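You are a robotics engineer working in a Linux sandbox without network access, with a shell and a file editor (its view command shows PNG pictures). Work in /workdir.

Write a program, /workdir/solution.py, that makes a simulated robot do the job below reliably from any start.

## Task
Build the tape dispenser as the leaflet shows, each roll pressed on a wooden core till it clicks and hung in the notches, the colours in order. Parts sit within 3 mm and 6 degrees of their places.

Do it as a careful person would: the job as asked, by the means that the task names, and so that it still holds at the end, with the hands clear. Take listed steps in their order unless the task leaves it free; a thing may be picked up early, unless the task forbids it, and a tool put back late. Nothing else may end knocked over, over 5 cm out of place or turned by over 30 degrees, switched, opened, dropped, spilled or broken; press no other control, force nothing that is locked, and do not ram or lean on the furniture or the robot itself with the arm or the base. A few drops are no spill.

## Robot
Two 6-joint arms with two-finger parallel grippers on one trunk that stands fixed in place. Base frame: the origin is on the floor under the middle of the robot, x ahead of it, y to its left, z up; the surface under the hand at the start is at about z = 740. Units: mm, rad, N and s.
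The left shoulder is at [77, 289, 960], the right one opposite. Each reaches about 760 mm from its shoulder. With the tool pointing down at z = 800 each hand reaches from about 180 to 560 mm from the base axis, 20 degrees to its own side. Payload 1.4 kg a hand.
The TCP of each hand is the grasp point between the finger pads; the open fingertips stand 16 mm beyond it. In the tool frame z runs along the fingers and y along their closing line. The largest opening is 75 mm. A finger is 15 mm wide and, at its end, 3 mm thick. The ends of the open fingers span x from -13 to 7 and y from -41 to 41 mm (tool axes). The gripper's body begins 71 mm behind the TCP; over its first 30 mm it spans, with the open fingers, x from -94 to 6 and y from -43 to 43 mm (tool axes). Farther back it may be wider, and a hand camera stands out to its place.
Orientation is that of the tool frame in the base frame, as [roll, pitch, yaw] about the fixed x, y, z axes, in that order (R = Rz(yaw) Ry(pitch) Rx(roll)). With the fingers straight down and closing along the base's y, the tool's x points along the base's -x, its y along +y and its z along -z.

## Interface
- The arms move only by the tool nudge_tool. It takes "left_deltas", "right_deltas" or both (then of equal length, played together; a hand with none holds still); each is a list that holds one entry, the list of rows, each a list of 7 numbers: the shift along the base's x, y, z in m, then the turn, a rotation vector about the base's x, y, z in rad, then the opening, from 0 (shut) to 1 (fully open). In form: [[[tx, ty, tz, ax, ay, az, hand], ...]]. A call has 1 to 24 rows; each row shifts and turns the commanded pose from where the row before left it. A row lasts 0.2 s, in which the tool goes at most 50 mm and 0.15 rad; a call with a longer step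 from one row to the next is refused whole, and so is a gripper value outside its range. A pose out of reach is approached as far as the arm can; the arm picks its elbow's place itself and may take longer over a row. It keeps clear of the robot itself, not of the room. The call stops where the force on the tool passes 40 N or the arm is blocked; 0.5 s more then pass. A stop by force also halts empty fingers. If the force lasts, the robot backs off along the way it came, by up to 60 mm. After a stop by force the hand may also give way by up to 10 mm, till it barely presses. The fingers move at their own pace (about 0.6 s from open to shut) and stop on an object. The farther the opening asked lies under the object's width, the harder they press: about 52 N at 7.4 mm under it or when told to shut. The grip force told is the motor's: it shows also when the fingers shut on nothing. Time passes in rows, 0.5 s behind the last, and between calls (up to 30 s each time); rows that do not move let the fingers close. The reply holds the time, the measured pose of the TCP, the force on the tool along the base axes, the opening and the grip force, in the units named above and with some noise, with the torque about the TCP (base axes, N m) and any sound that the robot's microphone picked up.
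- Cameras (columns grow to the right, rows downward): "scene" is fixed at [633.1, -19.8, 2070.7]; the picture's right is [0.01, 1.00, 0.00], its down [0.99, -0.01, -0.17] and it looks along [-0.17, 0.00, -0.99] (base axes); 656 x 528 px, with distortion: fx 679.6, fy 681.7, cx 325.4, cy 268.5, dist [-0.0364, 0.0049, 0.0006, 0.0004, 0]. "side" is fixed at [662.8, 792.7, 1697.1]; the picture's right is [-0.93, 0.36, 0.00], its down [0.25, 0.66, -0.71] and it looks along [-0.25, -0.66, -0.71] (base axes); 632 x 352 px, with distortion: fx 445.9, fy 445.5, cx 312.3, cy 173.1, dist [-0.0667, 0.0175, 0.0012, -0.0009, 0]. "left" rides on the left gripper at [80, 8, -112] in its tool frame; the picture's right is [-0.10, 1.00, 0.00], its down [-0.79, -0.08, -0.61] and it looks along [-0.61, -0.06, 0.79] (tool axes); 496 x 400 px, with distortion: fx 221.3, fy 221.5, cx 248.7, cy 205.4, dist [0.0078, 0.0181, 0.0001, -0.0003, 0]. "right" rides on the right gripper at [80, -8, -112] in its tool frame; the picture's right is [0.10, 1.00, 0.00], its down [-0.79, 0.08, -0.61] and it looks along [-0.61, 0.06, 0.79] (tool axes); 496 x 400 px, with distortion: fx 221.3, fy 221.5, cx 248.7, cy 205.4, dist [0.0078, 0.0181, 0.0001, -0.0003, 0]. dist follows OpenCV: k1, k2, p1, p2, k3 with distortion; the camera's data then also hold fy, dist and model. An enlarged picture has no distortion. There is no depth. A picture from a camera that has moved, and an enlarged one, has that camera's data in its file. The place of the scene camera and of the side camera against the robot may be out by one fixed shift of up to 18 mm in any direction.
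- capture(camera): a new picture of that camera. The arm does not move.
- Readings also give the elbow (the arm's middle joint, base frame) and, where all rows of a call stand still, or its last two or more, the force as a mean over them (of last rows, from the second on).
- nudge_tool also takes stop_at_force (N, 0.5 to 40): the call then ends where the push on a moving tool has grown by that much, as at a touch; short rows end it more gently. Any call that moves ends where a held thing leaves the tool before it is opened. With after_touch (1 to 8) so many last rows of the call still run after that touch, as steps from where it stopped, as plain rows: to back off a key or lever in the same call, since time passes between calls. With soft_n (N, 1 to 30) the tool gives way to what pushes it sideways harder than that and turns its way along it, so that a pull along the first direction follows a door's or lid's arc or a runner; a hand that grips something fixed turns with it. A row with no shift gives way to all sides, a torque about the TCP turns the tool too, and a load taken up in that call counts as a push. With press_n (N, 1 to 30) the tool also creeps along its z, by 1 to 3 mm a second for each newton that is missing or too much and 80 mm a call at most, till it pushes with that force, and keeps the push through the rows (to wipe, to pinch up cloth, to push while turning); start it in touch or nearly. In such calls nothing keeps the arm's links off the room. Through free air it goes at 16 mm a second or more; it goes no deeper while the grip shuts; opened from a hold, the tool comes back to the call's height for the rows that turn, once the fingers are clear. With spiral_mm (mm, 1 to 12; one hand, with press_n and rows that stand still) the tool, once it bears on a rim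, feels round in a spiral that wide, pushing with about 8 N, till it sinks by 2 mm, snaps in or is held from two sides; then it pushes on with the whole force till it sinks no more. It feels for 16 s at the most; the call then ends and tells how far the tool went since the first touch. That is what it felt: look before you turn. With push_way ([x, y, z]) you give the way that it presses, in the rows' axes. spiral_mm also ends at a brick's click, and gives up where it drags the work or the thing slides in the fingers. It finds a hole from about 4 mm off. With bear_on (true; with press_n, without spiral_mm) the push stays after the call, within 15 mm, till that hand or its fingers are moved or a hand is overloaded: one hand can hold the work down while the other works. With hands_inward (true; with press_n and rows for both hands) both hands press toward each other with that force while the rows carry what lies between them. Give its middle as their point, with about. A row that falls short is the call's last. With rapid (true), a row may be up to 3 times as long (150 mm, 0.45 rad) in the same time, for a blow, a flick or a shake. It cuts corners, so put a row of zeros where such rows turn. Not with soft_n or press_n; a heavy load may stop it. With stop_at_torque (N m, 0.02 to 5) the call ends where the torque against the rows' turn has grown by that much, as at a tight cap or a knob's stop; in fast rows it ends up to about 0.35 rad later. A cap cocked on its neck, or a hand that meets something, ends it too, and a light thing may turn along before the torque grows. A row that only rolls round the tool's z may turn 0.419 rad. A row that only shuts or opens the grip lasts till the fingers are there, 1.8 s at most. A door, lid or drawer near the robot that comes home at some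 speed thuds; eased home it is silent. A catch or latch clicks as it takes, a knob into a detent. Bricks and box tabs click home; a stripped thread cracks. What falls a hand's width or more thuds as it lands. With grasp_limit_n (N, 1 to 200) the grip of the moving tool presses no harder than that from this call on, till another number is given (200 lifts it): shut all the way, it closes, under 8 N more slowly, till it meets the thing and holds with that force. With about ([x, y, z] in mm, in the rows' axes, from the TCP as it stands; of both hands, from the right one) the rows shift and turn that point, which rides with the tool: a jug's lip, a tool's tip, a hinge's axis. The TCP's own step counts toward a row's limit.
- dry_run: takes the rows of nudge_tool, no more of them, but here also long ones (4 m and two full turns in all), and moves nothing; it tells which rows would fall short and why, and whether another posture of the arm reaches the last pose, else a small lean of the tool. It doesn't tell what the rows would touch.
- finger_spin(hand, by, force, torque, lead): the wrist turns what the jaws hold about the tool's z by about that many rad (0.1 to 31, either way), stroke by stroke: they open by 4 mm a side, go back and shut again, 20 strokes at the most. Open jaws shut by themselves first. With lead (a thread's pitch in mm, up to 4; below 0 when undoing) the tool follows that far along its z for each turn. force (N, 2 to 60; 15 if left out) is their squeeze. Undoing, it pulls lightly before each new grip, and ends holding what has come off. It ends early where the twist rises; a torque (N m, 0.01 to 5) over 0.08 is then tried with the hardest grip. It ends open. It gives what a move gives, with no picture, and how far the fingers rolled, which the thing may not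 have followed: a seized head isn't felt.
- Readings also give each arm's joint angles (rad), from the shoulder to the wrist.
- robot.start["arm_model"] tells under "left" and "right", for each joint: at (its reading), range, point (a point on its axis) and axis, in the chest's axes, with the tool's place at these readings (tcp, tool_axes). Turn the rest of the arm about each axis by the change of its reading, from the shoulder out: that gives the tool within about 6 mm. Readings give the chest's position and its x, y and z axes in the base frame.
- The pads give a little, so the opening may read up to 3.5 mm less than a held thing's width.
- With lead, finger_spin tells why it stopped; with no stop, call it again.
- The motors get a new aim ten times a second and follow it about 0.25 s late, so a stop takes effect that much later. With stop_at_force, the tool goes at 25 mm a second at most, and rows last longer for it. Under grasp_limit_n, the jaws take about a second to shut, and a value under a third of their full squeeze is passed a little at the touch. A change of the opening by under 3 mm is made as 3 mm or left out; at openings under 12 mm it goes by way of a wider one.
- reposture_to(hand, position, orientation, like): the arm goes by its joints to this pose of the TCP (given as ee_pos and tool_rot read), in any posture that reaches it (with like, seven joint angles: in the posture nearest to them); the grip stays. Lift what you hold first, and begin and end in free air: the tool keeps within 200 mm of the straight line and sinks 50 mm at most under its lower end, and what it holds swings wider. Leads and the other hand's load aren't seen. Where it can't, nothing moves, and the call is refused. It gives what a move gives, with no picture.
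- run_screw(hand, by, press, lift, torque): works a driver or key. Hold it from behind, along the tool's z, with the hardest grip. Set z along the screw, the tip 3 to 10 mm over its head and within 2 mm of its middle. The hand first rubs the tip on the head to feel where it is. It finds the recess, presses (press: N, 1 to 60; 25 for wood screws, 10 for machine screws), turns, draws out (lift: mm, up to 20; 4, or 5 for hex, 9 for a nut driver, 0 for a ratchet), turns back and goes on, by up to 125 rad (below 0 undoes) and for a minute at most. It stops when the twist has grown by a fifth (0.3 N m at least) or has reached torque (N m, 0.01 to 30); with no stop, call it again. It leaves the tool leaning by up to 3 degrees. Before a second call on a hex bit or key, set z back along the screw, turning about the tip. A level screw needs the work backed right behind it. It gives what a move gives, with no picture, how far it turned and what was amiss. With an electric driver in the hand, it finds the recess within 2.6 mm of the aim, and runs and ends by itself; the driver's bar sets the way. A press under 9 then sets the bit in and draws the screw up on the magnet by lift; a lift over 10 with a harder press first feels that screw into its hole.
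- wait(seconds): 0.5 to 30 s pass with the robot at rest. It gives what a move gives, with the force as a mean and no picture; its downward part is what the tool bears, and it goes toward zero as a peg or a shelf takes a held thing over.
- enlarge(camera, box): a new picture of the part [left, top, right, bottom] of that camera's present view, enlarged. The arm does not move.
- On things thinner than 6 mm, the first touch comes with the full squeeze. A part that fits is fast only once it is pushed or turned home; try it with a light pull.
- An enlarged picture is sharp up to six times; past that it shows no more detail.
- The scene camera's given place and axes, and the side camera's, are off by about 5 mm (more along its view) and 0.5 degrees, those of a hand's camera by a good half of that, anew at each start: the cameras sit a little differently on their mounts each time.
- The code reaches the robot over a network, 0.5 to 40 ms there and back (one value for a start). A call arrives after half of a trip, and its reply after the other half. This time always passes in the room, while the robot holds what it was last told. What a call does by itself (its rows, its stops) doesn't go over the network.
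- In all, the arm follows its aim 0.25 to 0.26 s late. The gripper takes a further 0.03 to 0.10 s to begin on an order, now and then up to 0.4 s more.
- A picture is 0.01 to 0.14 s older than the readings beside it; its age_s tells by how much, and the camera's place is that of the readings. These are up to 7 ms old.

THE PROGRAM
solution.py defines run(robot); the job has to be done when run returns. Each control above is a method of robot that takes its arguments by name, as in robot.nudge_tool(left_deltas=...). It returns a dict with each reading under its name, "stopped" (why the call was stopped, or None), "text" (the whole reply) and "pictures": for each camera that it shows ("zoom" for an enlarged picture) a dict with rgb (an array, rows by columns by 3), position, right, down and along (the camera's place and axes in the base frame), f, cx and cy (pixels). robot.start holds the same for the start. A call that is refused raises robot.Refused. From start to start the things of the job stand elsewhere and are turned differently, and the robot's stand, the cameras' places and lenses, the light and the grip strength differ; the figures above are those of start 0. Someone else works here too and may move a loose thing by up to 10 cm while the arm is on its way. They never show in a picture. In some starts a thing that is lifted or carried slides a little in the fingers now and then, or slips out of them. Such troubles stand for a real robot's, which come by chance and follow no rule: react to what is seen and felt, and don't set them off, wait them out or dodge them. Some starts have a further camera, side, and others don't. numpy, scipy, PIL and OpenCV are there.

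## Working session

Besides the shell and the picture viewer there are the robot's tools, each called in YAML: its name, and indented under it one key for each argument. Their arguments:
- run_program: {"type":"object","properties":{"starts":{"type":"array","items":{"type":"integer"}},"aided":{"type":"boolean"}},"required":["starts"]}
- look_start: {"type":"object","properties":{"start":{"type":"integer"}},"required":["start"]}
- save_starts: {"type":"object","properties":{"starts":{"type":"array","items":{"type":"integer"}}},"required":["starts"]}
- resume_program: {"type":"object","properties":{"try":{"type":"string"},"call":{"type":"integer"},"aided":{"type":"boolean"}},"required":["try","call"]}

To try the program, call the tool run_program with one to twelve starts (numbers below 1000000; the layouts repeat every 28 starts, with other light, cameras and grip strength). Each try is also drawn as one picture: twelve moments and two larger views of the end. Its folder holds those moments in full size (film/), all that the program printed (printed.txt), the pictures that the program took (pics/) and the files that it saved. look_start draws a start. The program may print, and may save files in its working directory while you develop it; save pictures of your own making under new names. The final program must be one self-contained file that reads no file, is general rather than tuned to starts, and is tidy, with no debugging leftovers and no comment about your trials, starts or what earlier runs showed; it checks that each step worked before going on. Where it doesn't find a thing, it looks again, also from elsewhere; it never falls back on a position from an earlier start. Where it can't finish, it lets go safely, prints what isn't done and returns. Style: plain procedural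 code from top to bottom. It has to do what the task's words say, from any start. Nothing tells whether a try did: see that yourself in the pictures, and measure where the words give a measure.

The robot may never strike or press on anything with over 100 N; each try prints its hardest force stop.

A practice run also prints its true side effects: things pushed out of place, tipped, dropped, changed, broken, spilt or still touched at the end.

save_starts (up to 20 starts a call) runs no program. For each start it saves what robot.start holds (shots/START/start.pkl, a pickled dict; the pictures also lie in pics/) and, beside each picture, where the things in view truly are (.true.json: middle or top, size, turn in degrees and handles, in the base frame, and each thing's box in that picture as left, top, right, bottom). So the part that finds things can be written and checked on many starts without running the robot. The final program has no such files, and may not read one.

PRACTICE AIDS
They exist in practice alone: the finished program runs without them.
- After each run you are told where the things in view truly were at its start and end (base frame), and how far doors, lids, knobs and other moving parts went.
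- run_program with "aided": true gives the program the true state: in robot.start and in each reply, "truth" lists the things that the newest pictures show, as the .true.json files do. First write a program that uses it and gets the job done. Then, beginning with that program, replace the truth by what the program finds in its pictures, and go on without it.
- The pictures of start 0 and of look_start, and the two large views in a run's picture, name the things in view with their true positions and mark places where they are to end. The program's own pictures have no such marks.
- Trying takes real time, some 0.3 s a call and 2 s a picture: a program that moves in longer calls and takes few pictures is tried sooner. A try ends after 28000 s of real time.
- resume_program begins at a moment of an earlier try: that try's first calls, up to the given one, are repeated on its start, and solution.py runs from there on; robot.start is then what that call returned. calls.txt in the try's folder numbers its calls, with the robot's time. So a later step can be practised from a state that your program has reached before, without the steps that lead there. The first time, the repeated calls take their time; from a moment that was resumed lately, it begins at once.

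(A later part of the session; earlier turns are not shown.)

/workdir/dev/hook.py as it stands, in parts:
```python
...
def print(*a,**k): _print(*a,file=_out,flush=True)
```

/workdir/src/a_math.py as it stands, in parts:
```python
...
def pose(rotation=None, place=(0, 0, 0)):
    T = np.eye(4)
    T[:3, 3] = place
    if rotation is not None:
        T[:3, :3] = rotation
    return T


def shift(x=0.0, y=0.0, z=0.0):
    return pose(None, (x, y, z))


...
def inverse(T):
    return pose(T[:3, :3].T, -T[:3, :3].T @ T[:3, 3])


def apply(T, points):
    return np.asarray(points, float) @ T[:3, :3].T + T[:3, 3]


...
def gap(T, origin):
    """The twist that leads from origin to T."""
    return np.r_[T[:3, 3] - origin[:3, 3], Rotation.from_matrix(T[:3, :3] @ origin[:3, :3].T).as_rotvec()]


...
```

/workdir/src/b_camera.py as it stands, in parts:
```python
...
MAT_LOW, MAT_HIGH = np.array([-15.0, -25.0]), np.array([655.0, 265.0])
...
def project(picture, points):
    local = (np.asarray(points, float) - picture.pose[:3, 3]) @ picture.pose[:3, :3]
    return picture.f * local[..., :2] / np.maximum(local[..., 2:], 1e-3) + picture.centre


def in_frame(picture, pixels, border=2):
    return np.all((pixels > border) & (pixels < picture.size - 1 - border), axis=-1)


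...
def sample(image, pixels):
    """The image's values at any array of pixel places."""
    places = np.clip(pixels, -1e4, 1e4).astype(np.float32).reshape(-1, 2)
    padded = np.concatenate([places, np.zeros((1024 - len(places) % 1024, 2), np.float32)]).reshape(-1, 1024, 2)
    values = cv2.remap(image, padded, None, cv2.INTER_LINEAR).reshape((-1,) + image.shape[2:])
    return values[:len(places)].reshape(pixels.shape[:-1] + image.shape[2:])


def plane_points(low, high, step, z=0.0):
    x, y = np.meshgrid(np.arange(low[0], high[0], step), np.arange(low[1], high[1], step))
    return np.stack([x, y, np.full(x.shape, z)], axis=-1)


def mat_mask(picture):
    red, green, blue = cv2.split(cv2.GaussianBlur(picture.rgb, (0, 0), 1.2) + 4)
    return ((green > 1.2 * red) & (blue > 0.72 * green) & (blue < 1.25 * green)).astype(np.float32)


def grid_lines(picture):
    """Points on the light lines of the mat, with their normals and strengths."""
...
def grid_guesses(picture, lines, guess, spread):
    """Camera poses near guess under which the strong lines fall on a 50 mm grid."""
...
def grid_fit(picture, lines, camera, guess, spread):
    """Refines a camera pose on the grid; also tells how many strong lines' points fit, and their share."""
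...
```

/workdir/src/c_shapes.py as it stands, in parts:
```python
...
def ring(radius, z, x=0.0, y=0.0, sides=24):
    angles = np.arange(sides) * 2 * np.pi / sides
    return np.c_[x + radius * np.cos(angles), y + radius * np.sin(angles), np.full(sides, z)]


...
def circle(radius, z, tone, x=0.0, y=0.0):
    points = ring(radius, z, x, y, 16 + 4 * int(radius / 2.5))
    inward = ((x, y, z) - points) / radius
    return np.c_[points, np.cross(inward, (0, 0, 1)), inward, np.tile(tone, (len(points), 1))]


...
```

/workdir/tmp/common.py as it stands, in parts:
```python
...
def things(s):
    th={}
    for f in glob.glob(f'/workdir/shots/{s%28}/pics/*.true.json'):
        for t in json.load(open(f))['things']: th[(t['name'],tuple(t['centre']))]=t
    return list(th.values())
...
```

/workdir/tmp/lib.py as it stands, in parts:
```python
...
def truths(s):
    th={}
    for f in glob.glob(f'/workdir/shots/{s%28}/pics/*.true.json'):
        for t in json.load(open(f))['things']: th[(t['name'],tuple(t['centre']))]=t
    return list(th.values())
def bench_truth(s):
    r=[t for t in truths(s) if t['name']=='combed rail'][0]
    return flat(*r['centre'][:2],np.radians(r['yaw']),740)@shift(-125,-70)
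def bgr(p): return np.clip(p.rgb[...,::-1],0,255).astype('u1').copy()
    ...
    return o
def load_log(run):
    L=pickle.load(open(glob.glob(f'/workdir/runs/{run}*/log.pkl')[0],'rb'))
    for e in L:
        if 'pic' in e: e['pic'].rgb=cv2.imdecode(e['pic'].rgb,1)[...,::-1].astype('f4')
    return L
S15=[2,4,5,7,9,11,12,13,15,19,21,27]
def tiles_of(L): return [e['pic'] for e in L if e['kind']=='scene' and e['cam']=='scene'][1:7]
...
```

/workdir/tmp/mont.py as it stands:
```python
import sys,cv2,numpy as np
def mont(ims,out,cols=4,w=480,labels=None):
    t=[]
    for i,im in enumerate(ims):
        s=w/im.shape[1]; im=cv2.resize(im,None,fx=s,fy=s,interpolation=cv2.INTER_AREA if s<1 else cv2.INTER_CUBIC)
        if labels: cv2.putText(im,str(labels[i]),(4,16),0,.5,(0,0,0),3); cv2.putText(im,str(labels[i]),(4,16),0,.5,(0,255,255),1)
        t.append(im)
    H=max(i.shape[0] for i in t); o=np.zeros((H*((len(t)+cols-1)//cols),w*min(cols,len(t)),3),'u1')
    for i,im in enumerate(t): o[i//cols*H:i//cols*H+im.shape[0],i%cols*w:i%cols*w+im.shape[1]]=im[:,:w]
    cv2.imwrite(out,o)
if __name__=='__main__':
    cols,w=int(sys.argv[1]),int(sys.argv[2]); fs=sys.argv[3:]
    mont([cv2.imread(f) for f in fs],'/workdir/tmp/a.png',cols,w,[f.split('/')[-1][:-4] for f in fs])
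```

View /workdir/tmp/a.png

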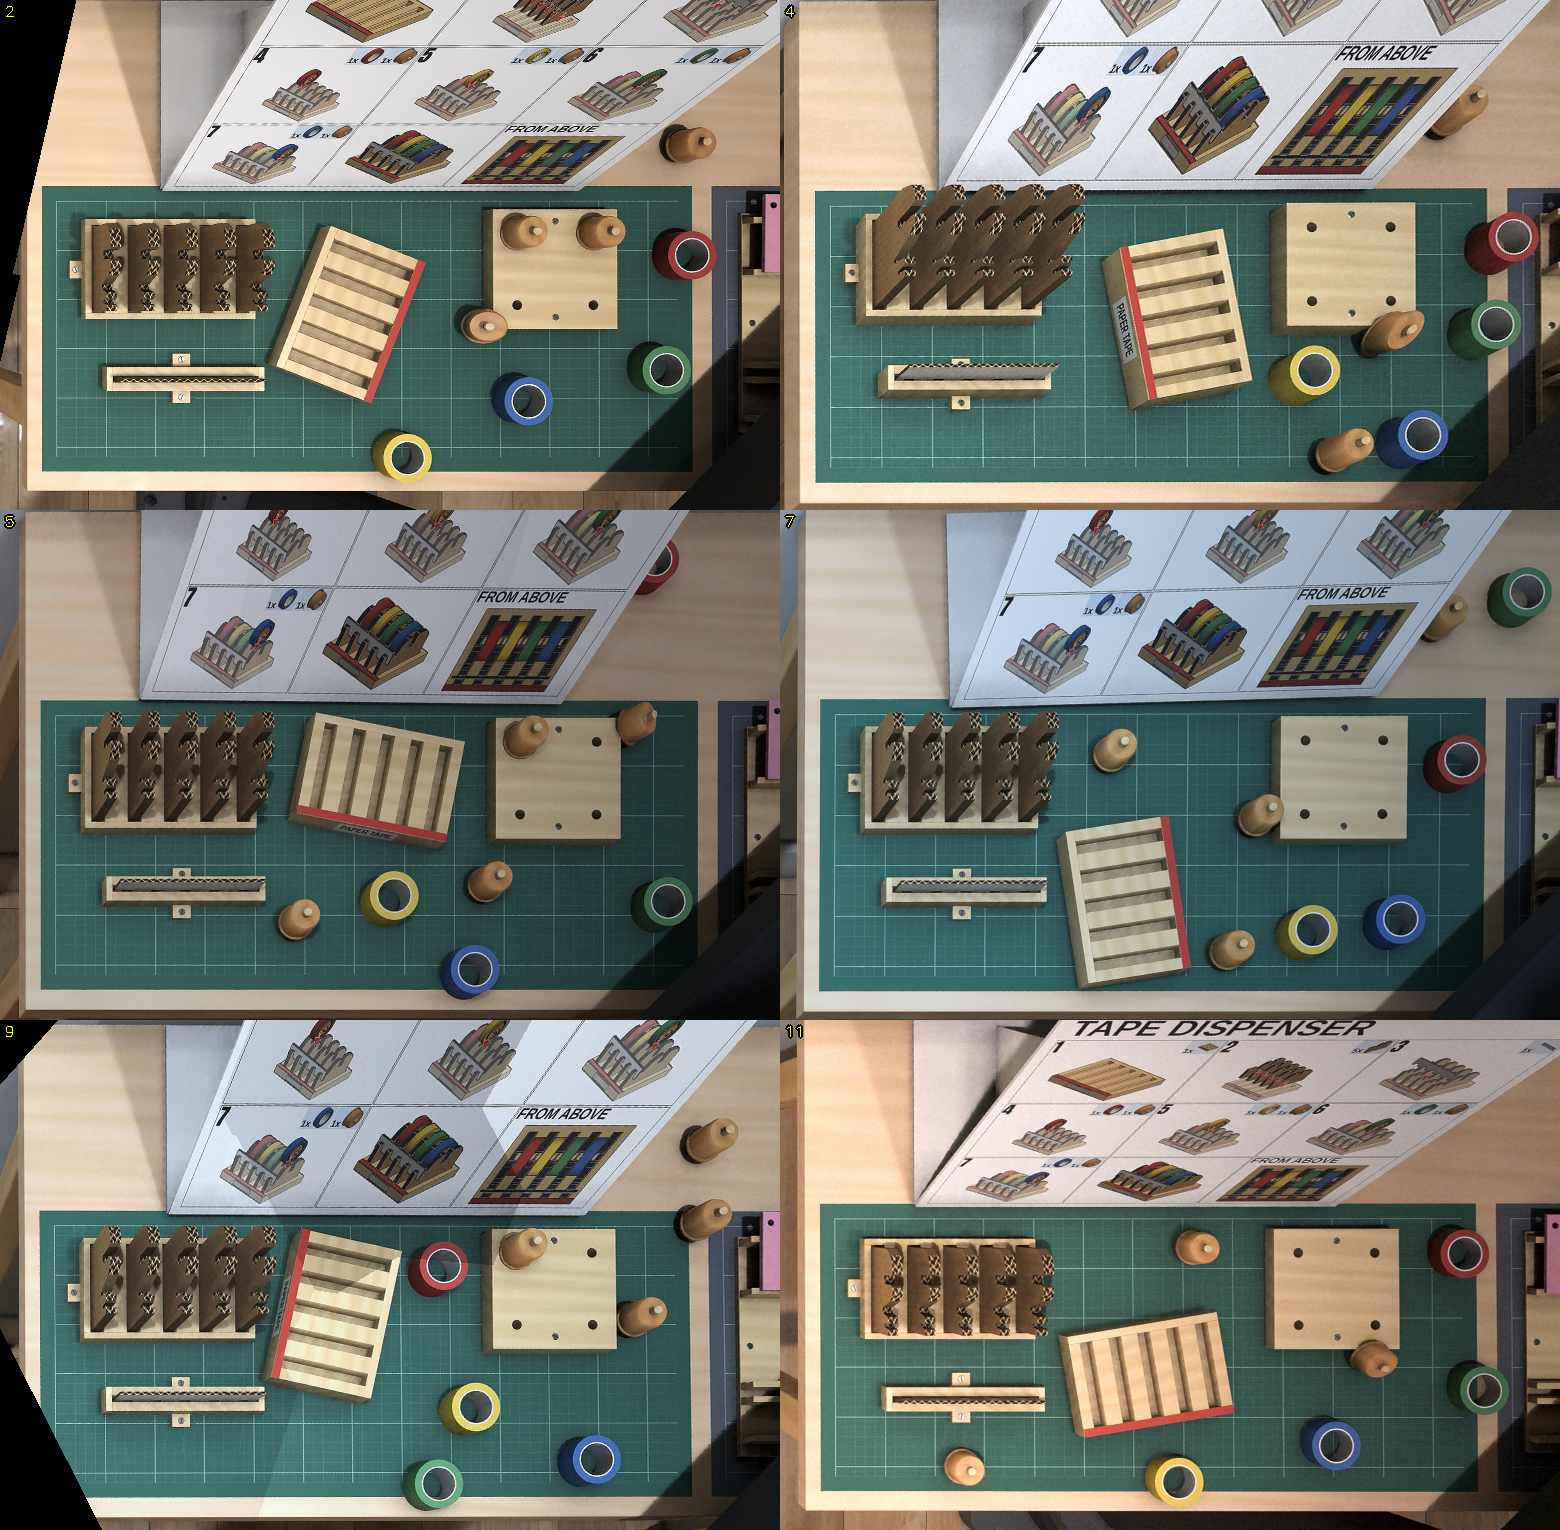

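View /workdir/tmp/b.png

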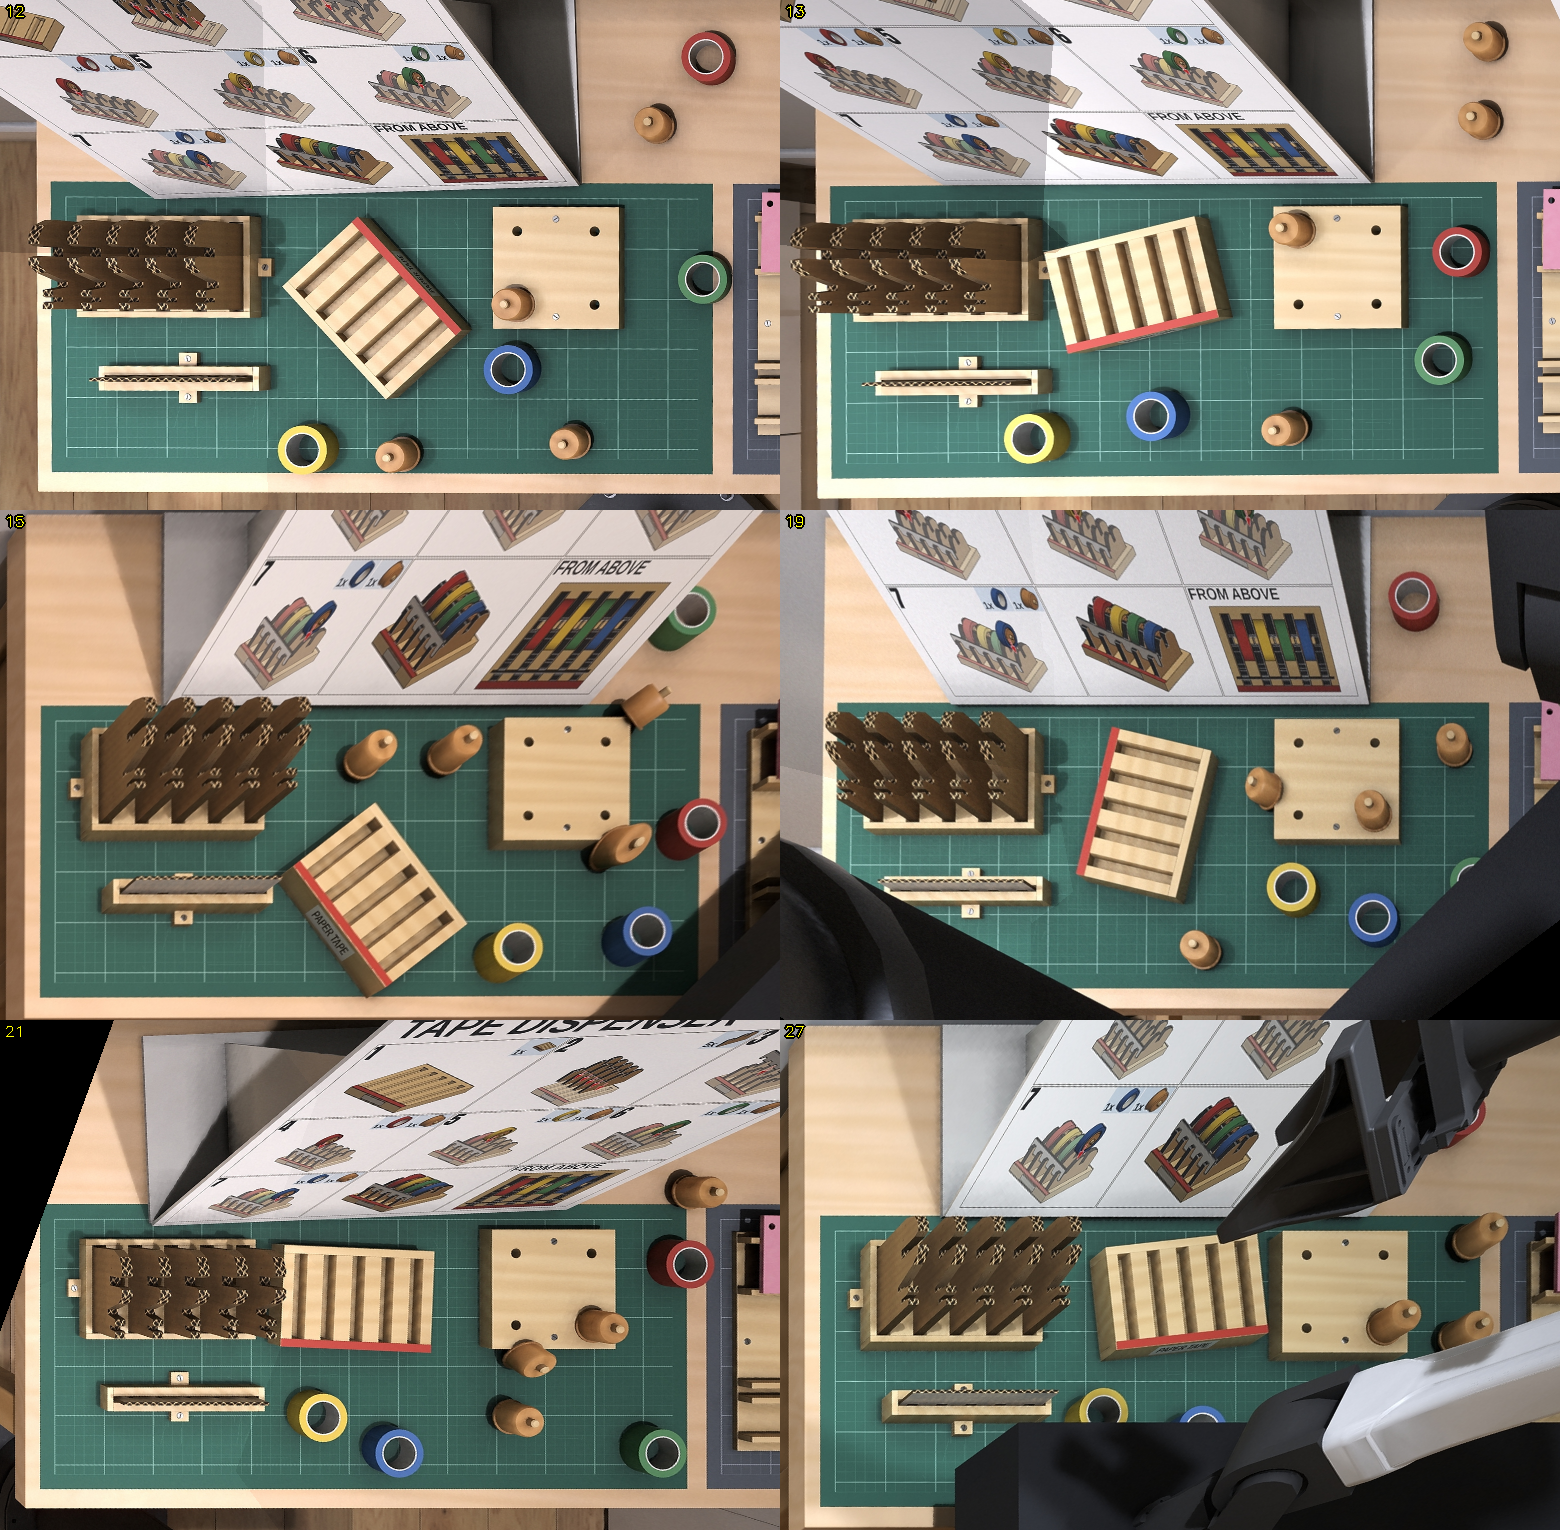

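```bash
cd /workdir; python - <<'E'
import re
s=open('tmp/lib.py').read()
s=s.replace("def load_log(run):\n    L=pickle.load(open(glob.glob(f'/workdir/runs/{run}*/log.pkl')[0],'rb'))","def load_log(run,s=None):\n    L=pickle.load(open(glob.glob(f'/workdir/runs/{run}*/log.pkl' if s is None else f'/workdir/runs/{run}_start{s}/log.pkl')[0],'rb'))")
open('tmp/lib.py','w').write(s)
E
cat > tmp/t.py <<'E'
exec(open('tmp/lib.py').read())
ims=[];lab=[]
for s in S15:
    L=load_log('015',s); b=[e for e in L if e['kind']=='bench'][0]['bench']; B=bench_truth(s)
    print(s,gap(b,B)[[0,1,5]]*(1,1,57),[(e['pic'].support) for e in L if e['kind']=='sight'])
    for e in L:
        if e['kind']=='sight' and e['pic'].support==0: ims.append(bgr(e['pic']));lab.append((s,e['pic'].n))
mont(ims[:16],'tmp/a.png',4,400,lab)
L=load_log('012'); S=[e for e in L if e['kind']=='sight' and e['pic'].n in(20,21,22,24,25,30)]
mont([bgr(e['pic']) for e in S],'tmp/b.png',3,520,[e['pic'].n for e in S])
E
python tmp/t.py
```

```text
2 [-8.83 -4.61  0.19] [np.int64(713), np.int64(1606), np.int64(1915), np.int64(1244), np.int64(1614), np.int64(810), np.int64(626), np.int64(1564), np.int64(1160), np.int64(828), np.int64(891), np.int64(1112), np.int64(1243), np.int64(1269), np.int64(839), np.int64(1288)]
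4 [ -3.59 -11.83   0.19] [np.int64(790), 0, np.int64(1724), np.int64(1065), np.int64(1364), 0, np.int64(1283), np.int64(578), np.int64(869), np.int64(952), np.int64(981), np.int64(850), np.int64(544), 0, 0, np.int64(422), 0, np.int64(1125), np.int64(1219), np.int64(783), 0, np.int64(1084)]
5 [ 1.31 -5.35  0.12] [np.int64(746), np.int64(664), np.int64(1921), np.int64(1334), np.int64(1607), 0, np.int64(653), np.int64(1576), np.int64(1146), np.int64(1117), np.int64(771), np.int64(798), np.int64(818), np.int64(1170), np.int64(1322), np.int64(986), np.int64(1165)]
7 [ -0.4  -17.22   0.23] [np.int64(503), np.int64(1747), np.int64(656), np.int64(1955), np.int64(563), np.int64(1647), np.int64(1502), np.int64(563), np.int64(1427), np.int64(1193), np.int64(1311), np.int64(834), np.int64(790), np.int64(844), np.int64(1248), np.int64(979)]
9 [-1.97  9.51 -0.7 ] [np.int64(1073), np.int64(1034), np.int64(1666), np.int64(2328), np.int64(1506), np.int64(901), np.int64(686), np.int64(1253), np.int64(848), np.int64(1333), np.int64(1628), np.int64(992), np.int64(866), np.int64(1272), np.int64(978), np.int64(692)]
11 [-11.72  -3.38  -0.23] [np.int64(1140), np.int64(1648), np.int64(569), np.int64(1738), np.int64(638), np.int64(1507), np.int64(1111), 0, np.int64(527), np.int64(886), np.int64(1137), np.int64(1176), np.int64(811), np.int64(928), np.int64(1183), np.int64(930), np.int64(483)]
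12 [10.72  9.46 -0.04] [np.int64(1116), np.int64(1372), np.int64(1035), np.int64(1082), np.int64(1274), np.int64(1209), np.int64(1106), np.int64(1601), np.int64(1395), np.int64(667), np.int64(1280), np.int64(1662), np.int64(1219), np.int64(1221), np.int64(1007), np.int64(870)]
13 [-6.83 16.38 -0.12] [np.int64(1003), np.int64(1071), np.int64(940), np.int64(1124), np.int64(1187), np.int64(1718), np.int64(1395), np.int64(1565), np.int64(1822), np.int64(511), np.int64(1200), np.int64(1872), np.int64(1614), np.int64(687), np.int64(1087), np.int64(1373)]
15 [ 15.41 -27.42   0.  ] [np.int64(423), np.int64(1723), np.int64(791), np.int64(1746), np.int64(1515), np.int64(487), np.int64(1467), np.int64(673), np.int64(1256), np.int64(1555), np.int64(1049), np.int64(741), np.int64(928), np.int64(1622), np.int64(1108), np.int64(706)]
19 [ 0.33 10.46  0.37] [np.int64(719), np.int64(1385), np.int64(608), np.int64(1534), np.int64(1483), np.int64(2135), np.int64(849), np.int64(587), np.int64(1060), np.int64(722), np.int64(796), np.int64(1128), np.int64(1254), np.int64(988), np.int64(1214), np.int64(999)]
21 [3.54 1.13 0.25] [np.int64(1059), np.int64(1566), np.int64(1021), np.int64(1291), np.int64(948), np.int64(831), np.int64(1535), np.int64(1026), np.int64(1319), np.int64(1276), np.int64(548), np.int64(1325), np.int64(1012), np.int64(766), np.int64(1114), np.int64(941)]
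27 [19. -5. -0.] [0, 0, np.int64(843), np.int64(1447), np.int64(420), np.int64(618), 0, 0, 0, np.int64(495), 0, np.int64(1158), 0, 0, np.int64(1478), 0, np.int64(1013), np.int64(1008), np.int64(1115), np.int64(830), np.int64(1286), np.int64(719), np.int64(1863)]
```

View /workdir/tmp/a.png

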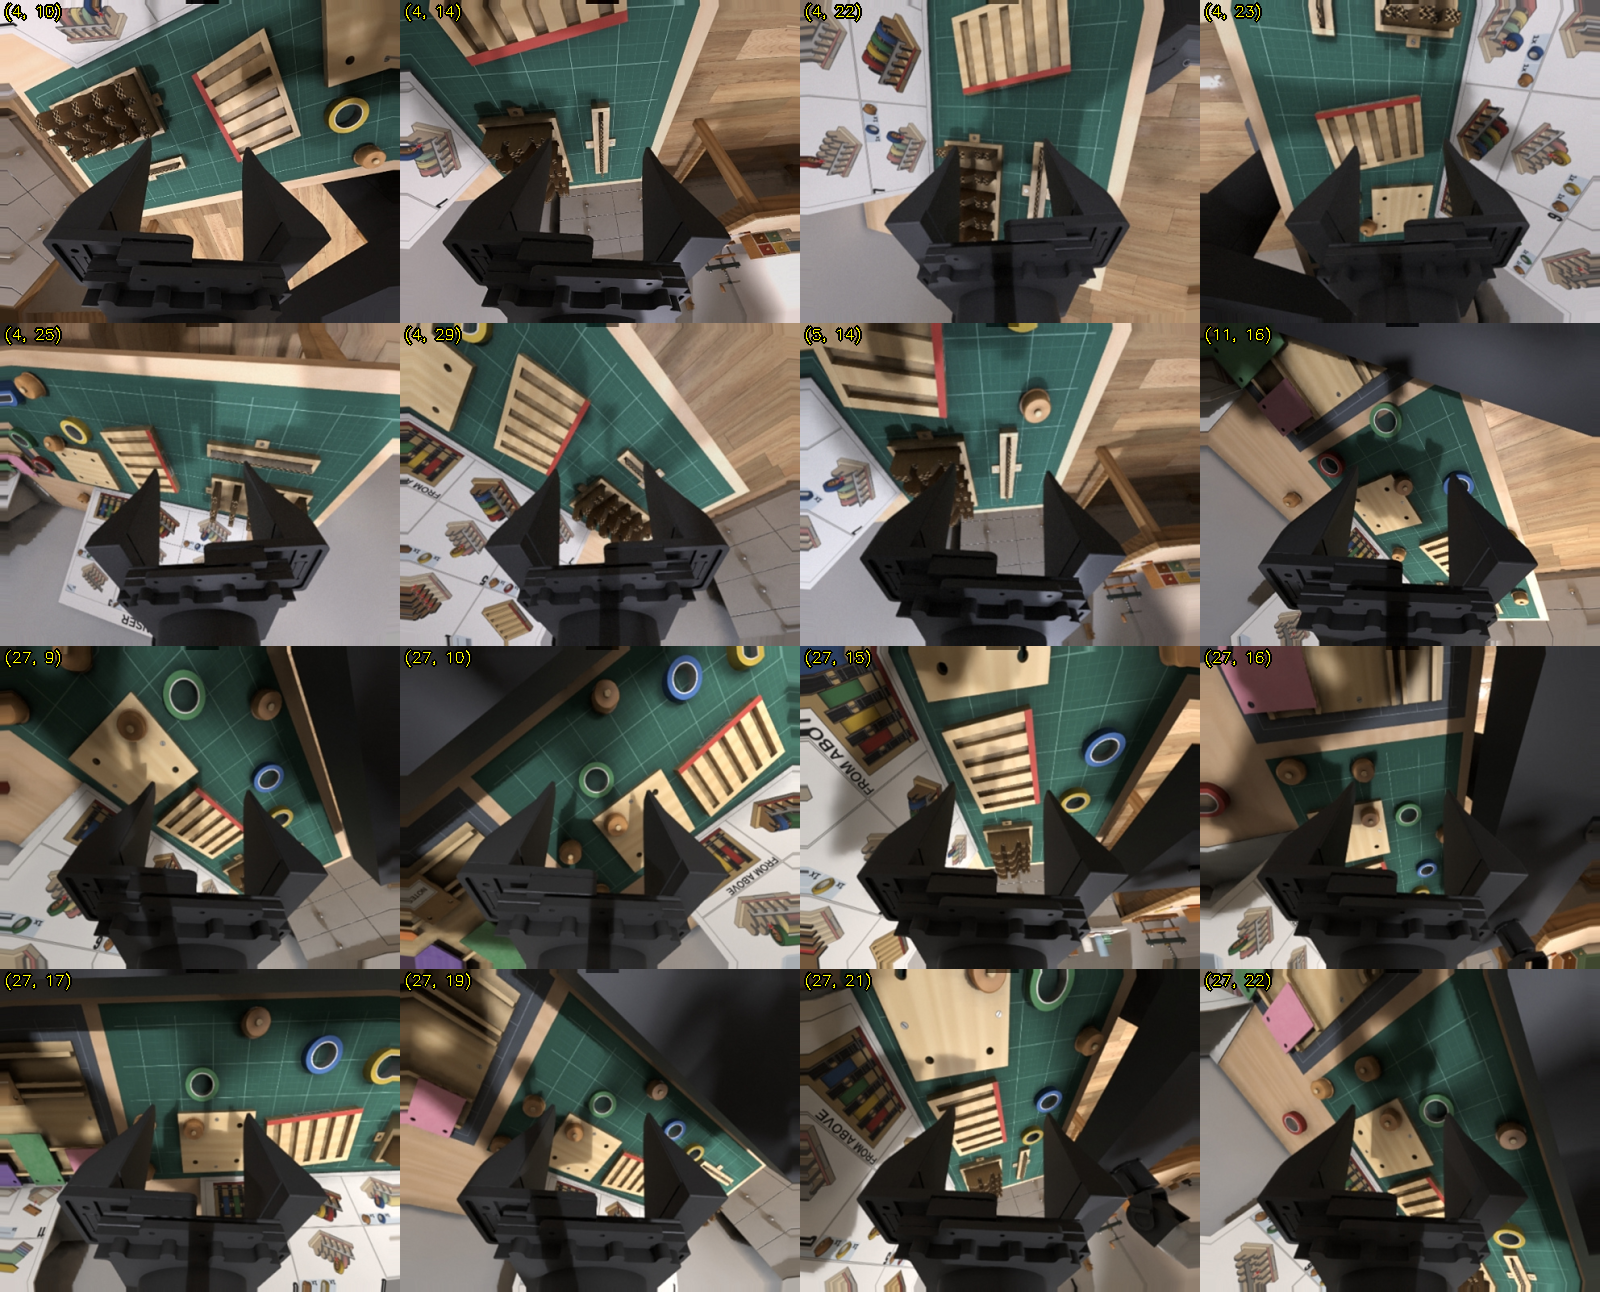

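View /workdir/tmp/b.png

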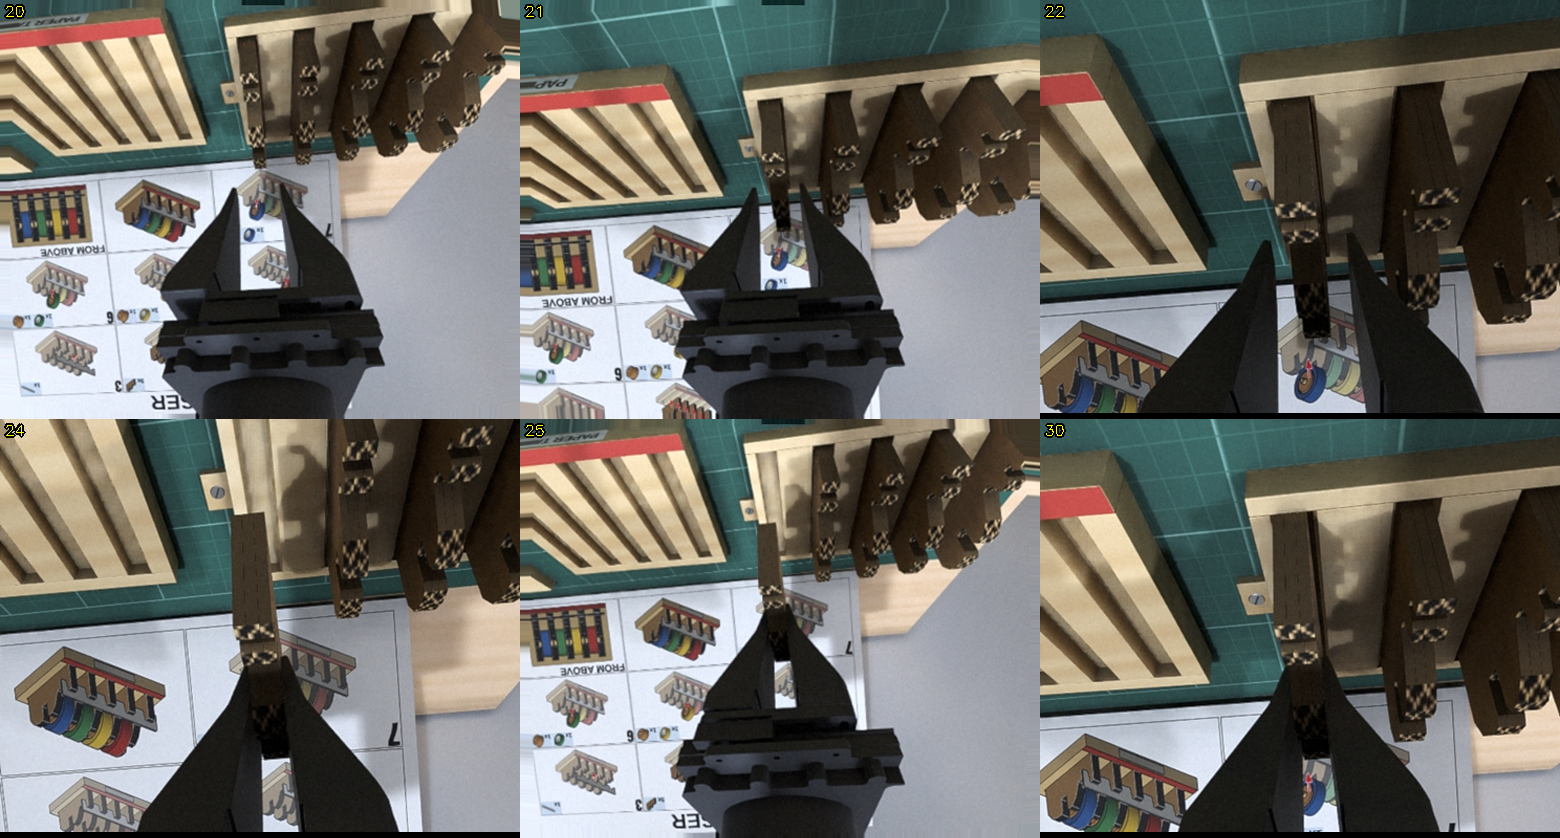

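```bash
cd /workdir; cat > tmp/t.py <<'E'
exec(open('tmp/lib.py').read())
ims=[];lab=[]
for s in (4,5,11,27):
    L=load_log('015',s)
    for e in L:
        p=e.get('pic')
        if e['kind']=='sight' and p.support==0:
            lines=grid_lines(p); g=p.pose.copy(); sp=np.diag([8,8,8,.03,.03,.03])**2
            cam,c,sh=max((grid_fit(p,lines,st,g,sp) for st in grid_guesses(p,lines,g,sp)+[g]),key=lambda f:f[1])
            top=np.percentile(lines[2],97)
            print(s,p.n,len(lines[2]),'top %.4f'%top,c,round(sh,2),gap(cam,g)*(1,1,1,57,57,57))
            im=cv2.resize(bgr(p),None,fx=2,fy=2)
            for q,st in zip(lines[0],lines[2]): cv2.circle(im,tuple((q*2+.5).astype(int)),1,(0,0,255) if st>.45*top else (255,255,0),-1)
            ims.append(im[:500]);lab.append((s,p.n))
mont([ims[i] for i in(0,2,4,7,8,9,10,12)],'tmp/a.png',2,800,[lab[i] for i in(0,2,4,7,8,9,10,12)])
E
python tmp/t.py
```

```text
4 10 5565 top 0.1553 1627 0.99 [ 14.14 -18.33  -5.5   -1.72  -0.63   0.23]
4 14 5147 top 0.1738 1182 0.97 [ 2.94 -5.23  1.35 -0.2  -0.28  0.08]
4 22 4258 top 0.1415 1068 1.0 [-0.71 -4.38  2.36 -0.35  0.77  0.35]
4 23 4866 top 0.1362 1354 1.0 [-1.26 -4.21 -0.99 -1.03  0.01 -0.14]
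4 25 5099 top 0.1224 1359 1.0 [-2.27 -4.4   4.03  0.05  0.26  0.26]
4 29 4465 top 0.1203 1313 1.0 [ 2.25 -2.48  2.91 -0.1   0.59  0.14]
5 14 3941 top 0.1397 931 0.98 [ 4.83  0.2  -0.84  0.05 -0.39 -0.12]
11 16 2252 top 0.1323 587 0.97 [ 0.98 -1.56 -0.44 -0.25  0.46 -0.26]
27 9 4503 top 0.1240 836 0.71 [13.8  12.45  3.45  2.28 -3.2  -2.73]
27 10 4947 top 0.1106 1570 1.0 [  2.52 -16.61  -5.35  -2.5   -5.01  -2.44]
27 15 3624 top 0.1331 955 0.97 [  6.96 -15.94  -5.8   -0.93  -2.82   0.08]
27 16 1841 top 0.1101 506 0.96 [ 0.25  0.29  2.08  0.61 -0.19  0.37]
27 17 5323 top 0.1271 1471 0.99 [-4.33 -0.81 -0.72  0.91 -1.13  0.33]
27 19 2241 top 0.1020 671 0.97 [-0.18  1.08 -0.15  0.38 -0.62  0.25]
27 21 2339 top 0.1353 645 0.91 [-1.38 -0.93  4.24 -0.18 -0.33  0.46]
27 22 3903 top 0.1216 1060 0.95 [-2.12  0.74  0.38  0.94 -0.54  0.44]
27 24 4452 top 0.1338 1107 0.99 [ 2.2   1.85 -5.82  1.07  0.4   0.07]
```

View /workdir/tmp/a.png

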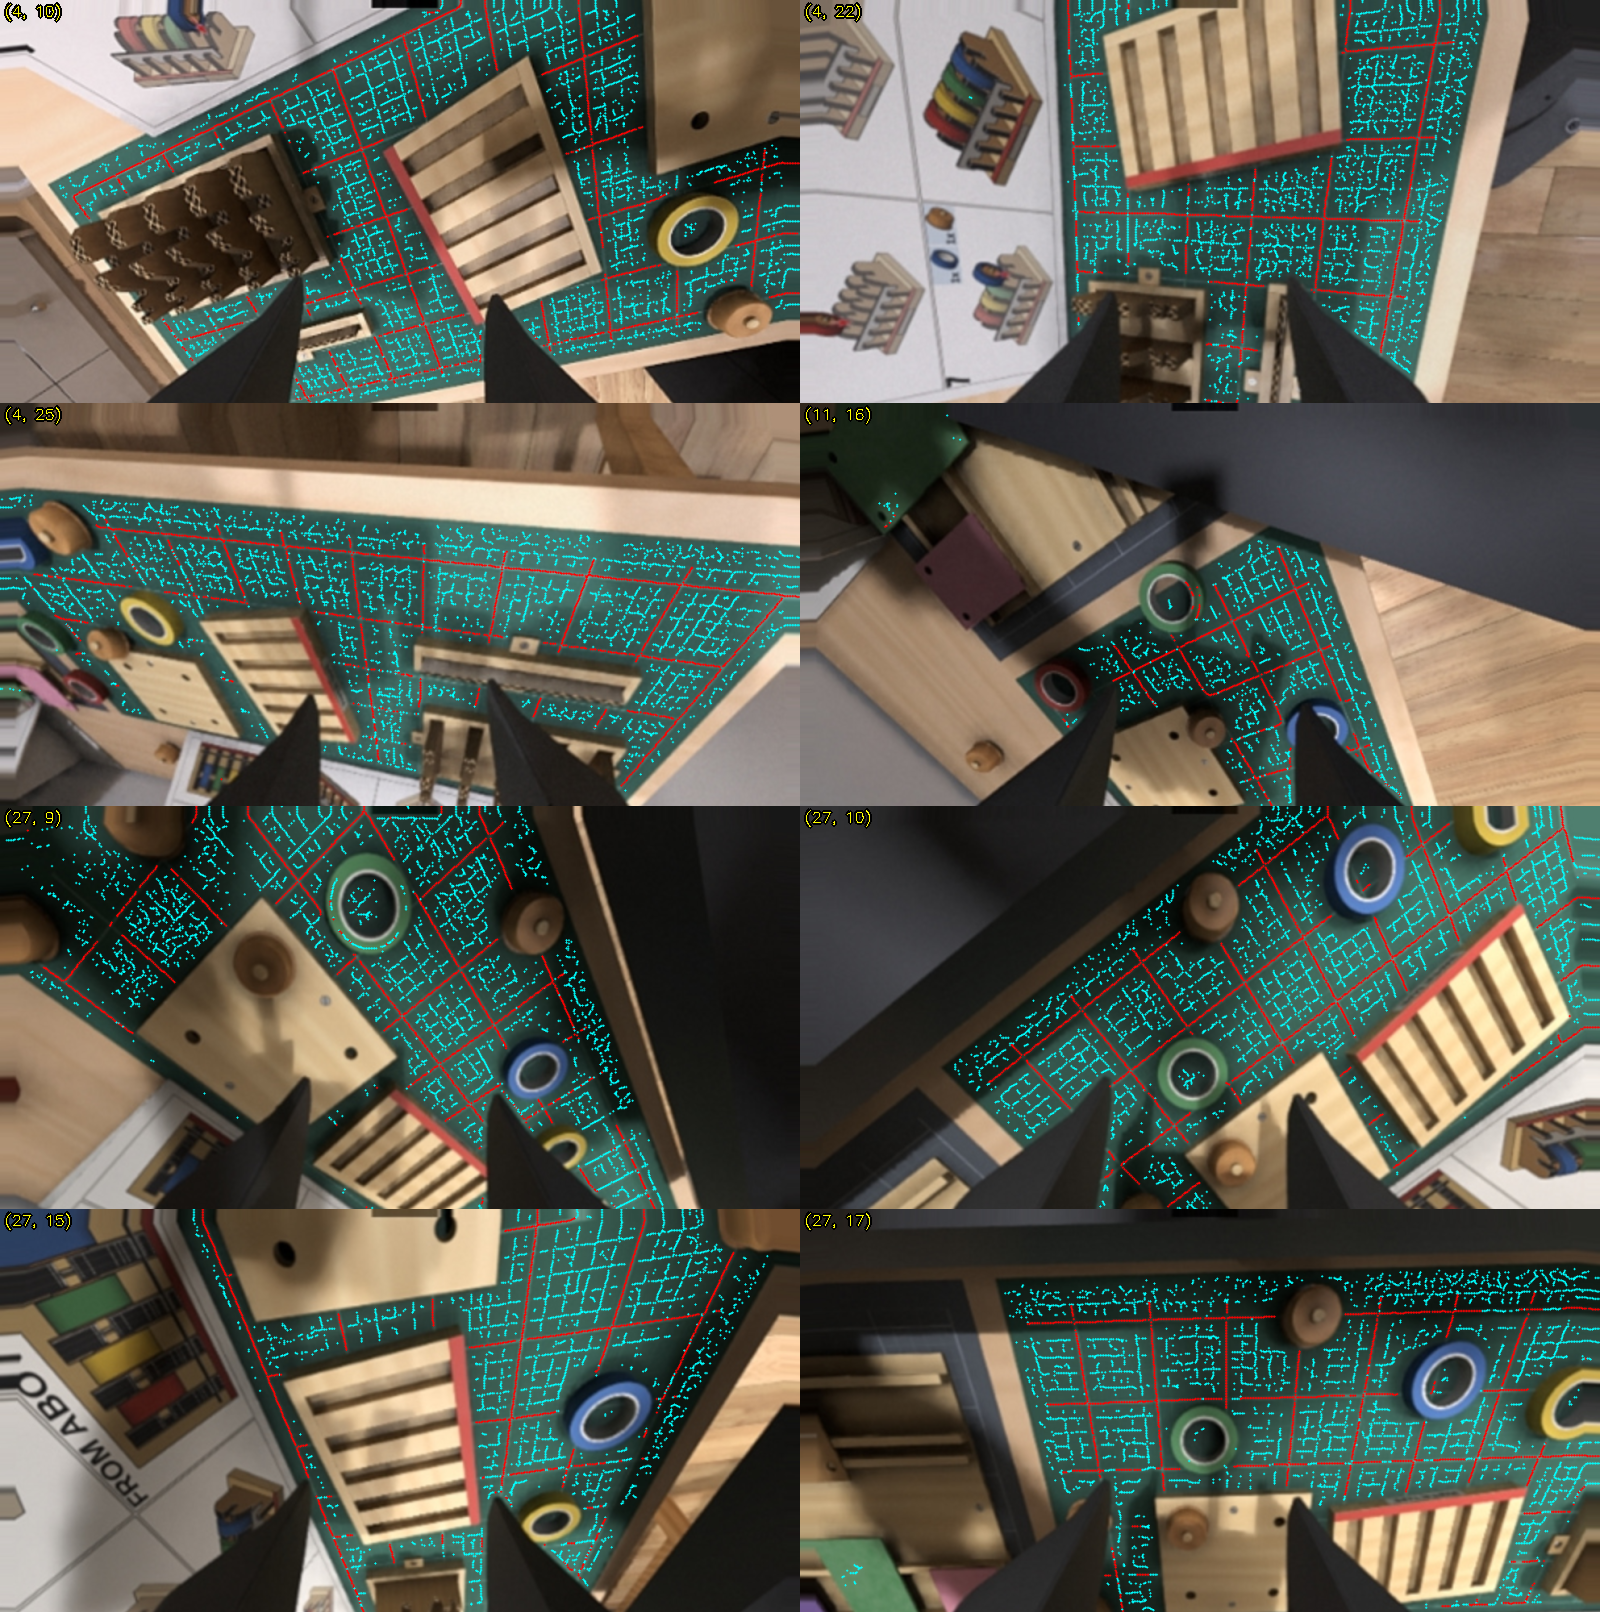

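```bash
cd /workdir; cat > tmp/t.py <<'E'
exec(open('tmp/lib.py').read())
def mat_or_not(picture):
    mask = mat_mask(picture)
    light = cv2.GaussianBlur(picture.rgb[..., 0], (0, 0), 1.2) > 0.75 * np.median(picture.rgb[..., 1][mask > 0]) + 25
    return mask - (1 - mask) * light
for s in S15:
    L=load_log('015',s); sc=L[0]['pic']; pts=plane_points(MAT_LOW-60,MAT_HIGH+60,6).reshape(-1,3)
    seen=sample(mat_or_not(sc),project(sc,pts)); o=[]
    for e in L:
        p=e.get('pic')
        if e['kind']=='sight':
            if p.support==0:
                lines=grid_lines(p); g=p.pose.copy(); sp=np.diag([8,8,8,.03,.03,.03])**2
                p.pose=max((grid_fit(p,lines,st,g,sp) for st in grid_guesses(p,lines,g,sp)+[g]),key=lambda f:f[1])[0]
            m=mat_or_not(p); cam=p.pose; sco={}
            for i in range(-2,3):
                for j in range(-2,3):
                    p.pose=shift(50*i,50*j)@cam; px=project(p,pts)
                    w=in_frame(p,px)/np.sum((pts-p.pose[:3,3])**2,axis=1)**1.5
                    sco[i,j]=(w*seen*sample(m,px)).sum()*1e4
            r=sorted(sco,key=sco.get)[::-1]; o.append('%s%s%.2f'%(e['cam'][0],'' if r[0]==(0,0) else r[0],sco[r[1]]/sco[r[0]]))
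    print(s,' '.join(o))
E
python tmp/t.py
```

```text
2 r0.53 r0.63 r0.79 r0.89 r0.59 r0.68 r0.63 r0.75 l0.74 l0.57 l0.86 l0.52 l0.49 l0.65 l0.76 l0.68
4 r0.75 r(-1, 0)0.88 r(-1, 0)0.98 r0.59 r0.81 r(-1, 0)0.93 r0.89 r0.58 r0.71 r0.74 l0.89 l0.96 l(-1, 0)0.64 l(-1, 0)0.83 l(-1, 0)0.81 l0.79 l(-1, 0)0.76 l(-1, 0)0.84 l(-1, 0)0.96 l(-1, 0)0.72 l(-1, 0)0.90 l(-1, 0)0.89
5 r0.53 r0.77 r0.73 r0.75 r0.59 r0.78 r0.64 r0.65 r0.77 l0.70 l0.75 l0.54 l0.67 l0.57 l0.64 l0.71 l0.71
7 r0.64 r0.75 r0.88 r0.73 r0.75 r0.79 r0.84 r0.85 l0.82 l0.53 l0.71 l0.52 l0.92 l0.59 l0.68 l0.79
9 r0.90 r0.67 r0.62 r0.71 r0.82 r0.53 r0.62 r0.65 l0.76 l0.66 l0.69 l0.65 l0.55 l0.76 l0.78 l0.65
11 r0.80 r0.51 r0.65 r0.66 r0.57 r0.70 r0.79 r0.61 r0.60 l0.71 l0.71 l0.57 l0.66 l0.59 l0.63 l0.71 l0.54
12 r0.67 r0.60 r0.48 r0.67 r0.56 r0.61 r0.49 r0.74 l0.67 l0.67 l0.78 l0.55 l0.68 l0.71 l0.64 l0.69
13 r0.71 r0.81 r0.78 r0.59 r0.72 r0.69 r0.76 r0.65 l0.74 l0.76 l0.77 l0.62 l0.74 l0.72 l0.76 l0.79
15 r0.64 r(1, 0)0.97 r(1, 0)0.95 r0.95 r(1, 0)0.93 r0.90 r(1, 0)0.83 r1.00 l(1, 0)0.95 l0.70 l0.88 l(1, 0)0.67 l0.70 l0.80 l0.91 l(1, 0)0.97
19 r0.56 r0.47 r0.69 r0.46 r0.38 r0.47 r0.50 r0.52 l0.68 l0.57 l0.66 l0.59 l0.52 l0.68 l0.65 l0.53
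21 r0.72 r0.81 r0.65 r0.73 r0.85 r0.68 r0.72 r0.81 l0.67 l0.67 l0.62 l0.66 l0.79 l0.47 l0.73 l0.64
27 r0.90 r(-2, 1)0.73 r0.79 r0.88 r(-2, 0)0.70 r0.93 r0.93 r0.87 r(-2, 0)0.75 r0.98 r(-2, 0)0.77 r0.81 r0.98 r(-2, 0)0.64 l0.64 l(-2, 0)0.96 l0.98 l0.56 l(-2, 0)0.66 l0.81 l0.70 l0.87 l0.61
```

```bash
cd /workdir
cat > tmp/t.py <<'E'
exec(open('tmp/lib.py').read())
def ch(c): l=np.log(c+4); return np.array([l[0]-l[1],l[2]-l[1],l[1]])
for s in S15:
    L=load_log('015',s); T=tiles_of(L); B=inverse(bench_truth(s))
    def col(pts):
        best=None
        for p in T:
            px=project(p,pts); d=np.minimum(px,p.size-1-px).min()
            if best is None or d>best[0]: best=d,np.median(sample(p.rgb,px),axis=0)
        return ch(best[1])
    m=col(plane_points((210,0),(450,100),7).reshape(-1,3)); o=[]
    for t in sorted(truths(s),key=lambda t:t['name']):
        c=apply(B,t['centre']); n=t['name']
        if 'roll' in n: o.append(n[0]+str(col(ring(20.5,15,*c[:2]))-m))
        elif 'core' in n and not t['tilt'] and sum('c[' in k for k in o)<2: o.append('c'+str(col(ring(10,c[2]+9,*c[:2]))-m))
    print(s,'mat',m,'jig',col(ring(25,12,495,180))-m,'tab',col(ring(25,0,30,330))-m,' '.join(o))
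E
python tmp/t.py | sed 's/  */ /g; s/\[ /[/g; s/0\././g'
```

```text
2 mat [-.45 -.09 4.62] jig [.58 -.16 .64] tab [.6 -.1 .75] b[.08 .54 .12] g[.02 -.23 .29] r[1.31 .05 -.42] c[.73 -.31 .4 ] c[.73 -.33 .34] y[.57 -.65 .74]
4 mat [-.47 -.08 4.7 ] jig [.58 -.15 .59] tab [.59 -.07 .71] b[.24 .39 -.74] g[.08 -.17 -.62] r[1.08 -.07 -1.16] c[.47 .1 .65] c[.77 -.36 .1 ] y[.52 -.19 -.24]
5 mat [-.48 -.05 4.4 ] jig [.59 -.15 .59] tab [.6 -.08 .77] b[.07 .54 .14] g[-.01 -.23 .21] r[.47 .11 .61] c[.74 -.34 .35] c[.7 -.29 .58] y[.58 -.63 .73]
7 mat [-.01 -.05 4.6 ] jig [.02 -.1 .51] tab [.04 -.01 .72] b[-.24 .23 -.63] g[-.32 -.21 -.55] r[.16 .12 -.95] c[.15 -.23 .47] c[.21 -.21 -.06] y[.02 -.2 .06]
9 mat [-.52 -.04 4.75] jig [.58 -.15 .57] tab [.6 -.09 .62] b[.08 .54 . ] g[.04 -.21 .42] r[1.29 .04 -.27] c[.74 -.32 .32] c[.77 -.33 .1 ] y[.58 -.63 .63]
11 mat [-.24 -.15 4.65] jig [.43 -.11 .48] tab [.37 -.05 .77] b[-.05 .58 -.05] g[-.12 -.16 -.02] r[1.12 .07 -.66] c[.57 -.26 .38] c[.47 -.18 .67] y[.42 -.6 .68]
12 mat [-.42 -.08 4.7 ] jig [.56 -.11 .66] tab [.46 .1 .72] b[.07 .53 .12] g[.03 -.23 .28] r[1.07 -.01 -.23] c[.68 -.21 .5 ] c[.73 -.29 .27] y[.51 -.58 .76]
13 mat [-.46 -.07 4.79] jig [.58 -.12 .62] tab [.48 .09 .56] b[.14 .49 .23] g[.04 -.22 .3 ] r[1.22 .04 -.39] c[.72 -.26 .39] c[.72 -.27 .2 ] y[.47 -.11 -.12]
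15 mat [-.06 -.13 4.62] jig [.23 -.15 .64] tab [.26 -.1 .66] b[-.1 .07 -.44] g[-.06 -.11 .13] r[.09 .02 -.57] c[.41 -.27 .19] c[.43 -.27 .03] y[.04 -.1 -.24]
19 mat [-.44 -.08 4.67] jig [.57 -.14 .58] tab [.58 -.09 .74] b[.08 .57 -.03] g[.42 .19 -.83] r[1.26 .04 -.56] c[.67 -.23 .51] c[.72 -.31 .17] y[.57 -.66 .6 ]
21 mat [-.43 -.11 4.6 ] jig [.58 -.16 .66] tab [.59 -.08 .76] b[.09 .54 .22] g[.03 -.22 .33] r[1.28 .03 -.38] c[.72 -.29 .45] c[.74 -.32 .25] y[.57 -.64 .78]
27 mat [-.14 -.04 3.93] jig [.25 -.21 1.26] tab [.27 -.14 1.45] b[.11 .14 -.24] g[.12 .09 1.45] r[.13 .08 -.11] c[.41 -.34 .49] c[.43 -.25 .49] y[-.16 -.51 .42]
```

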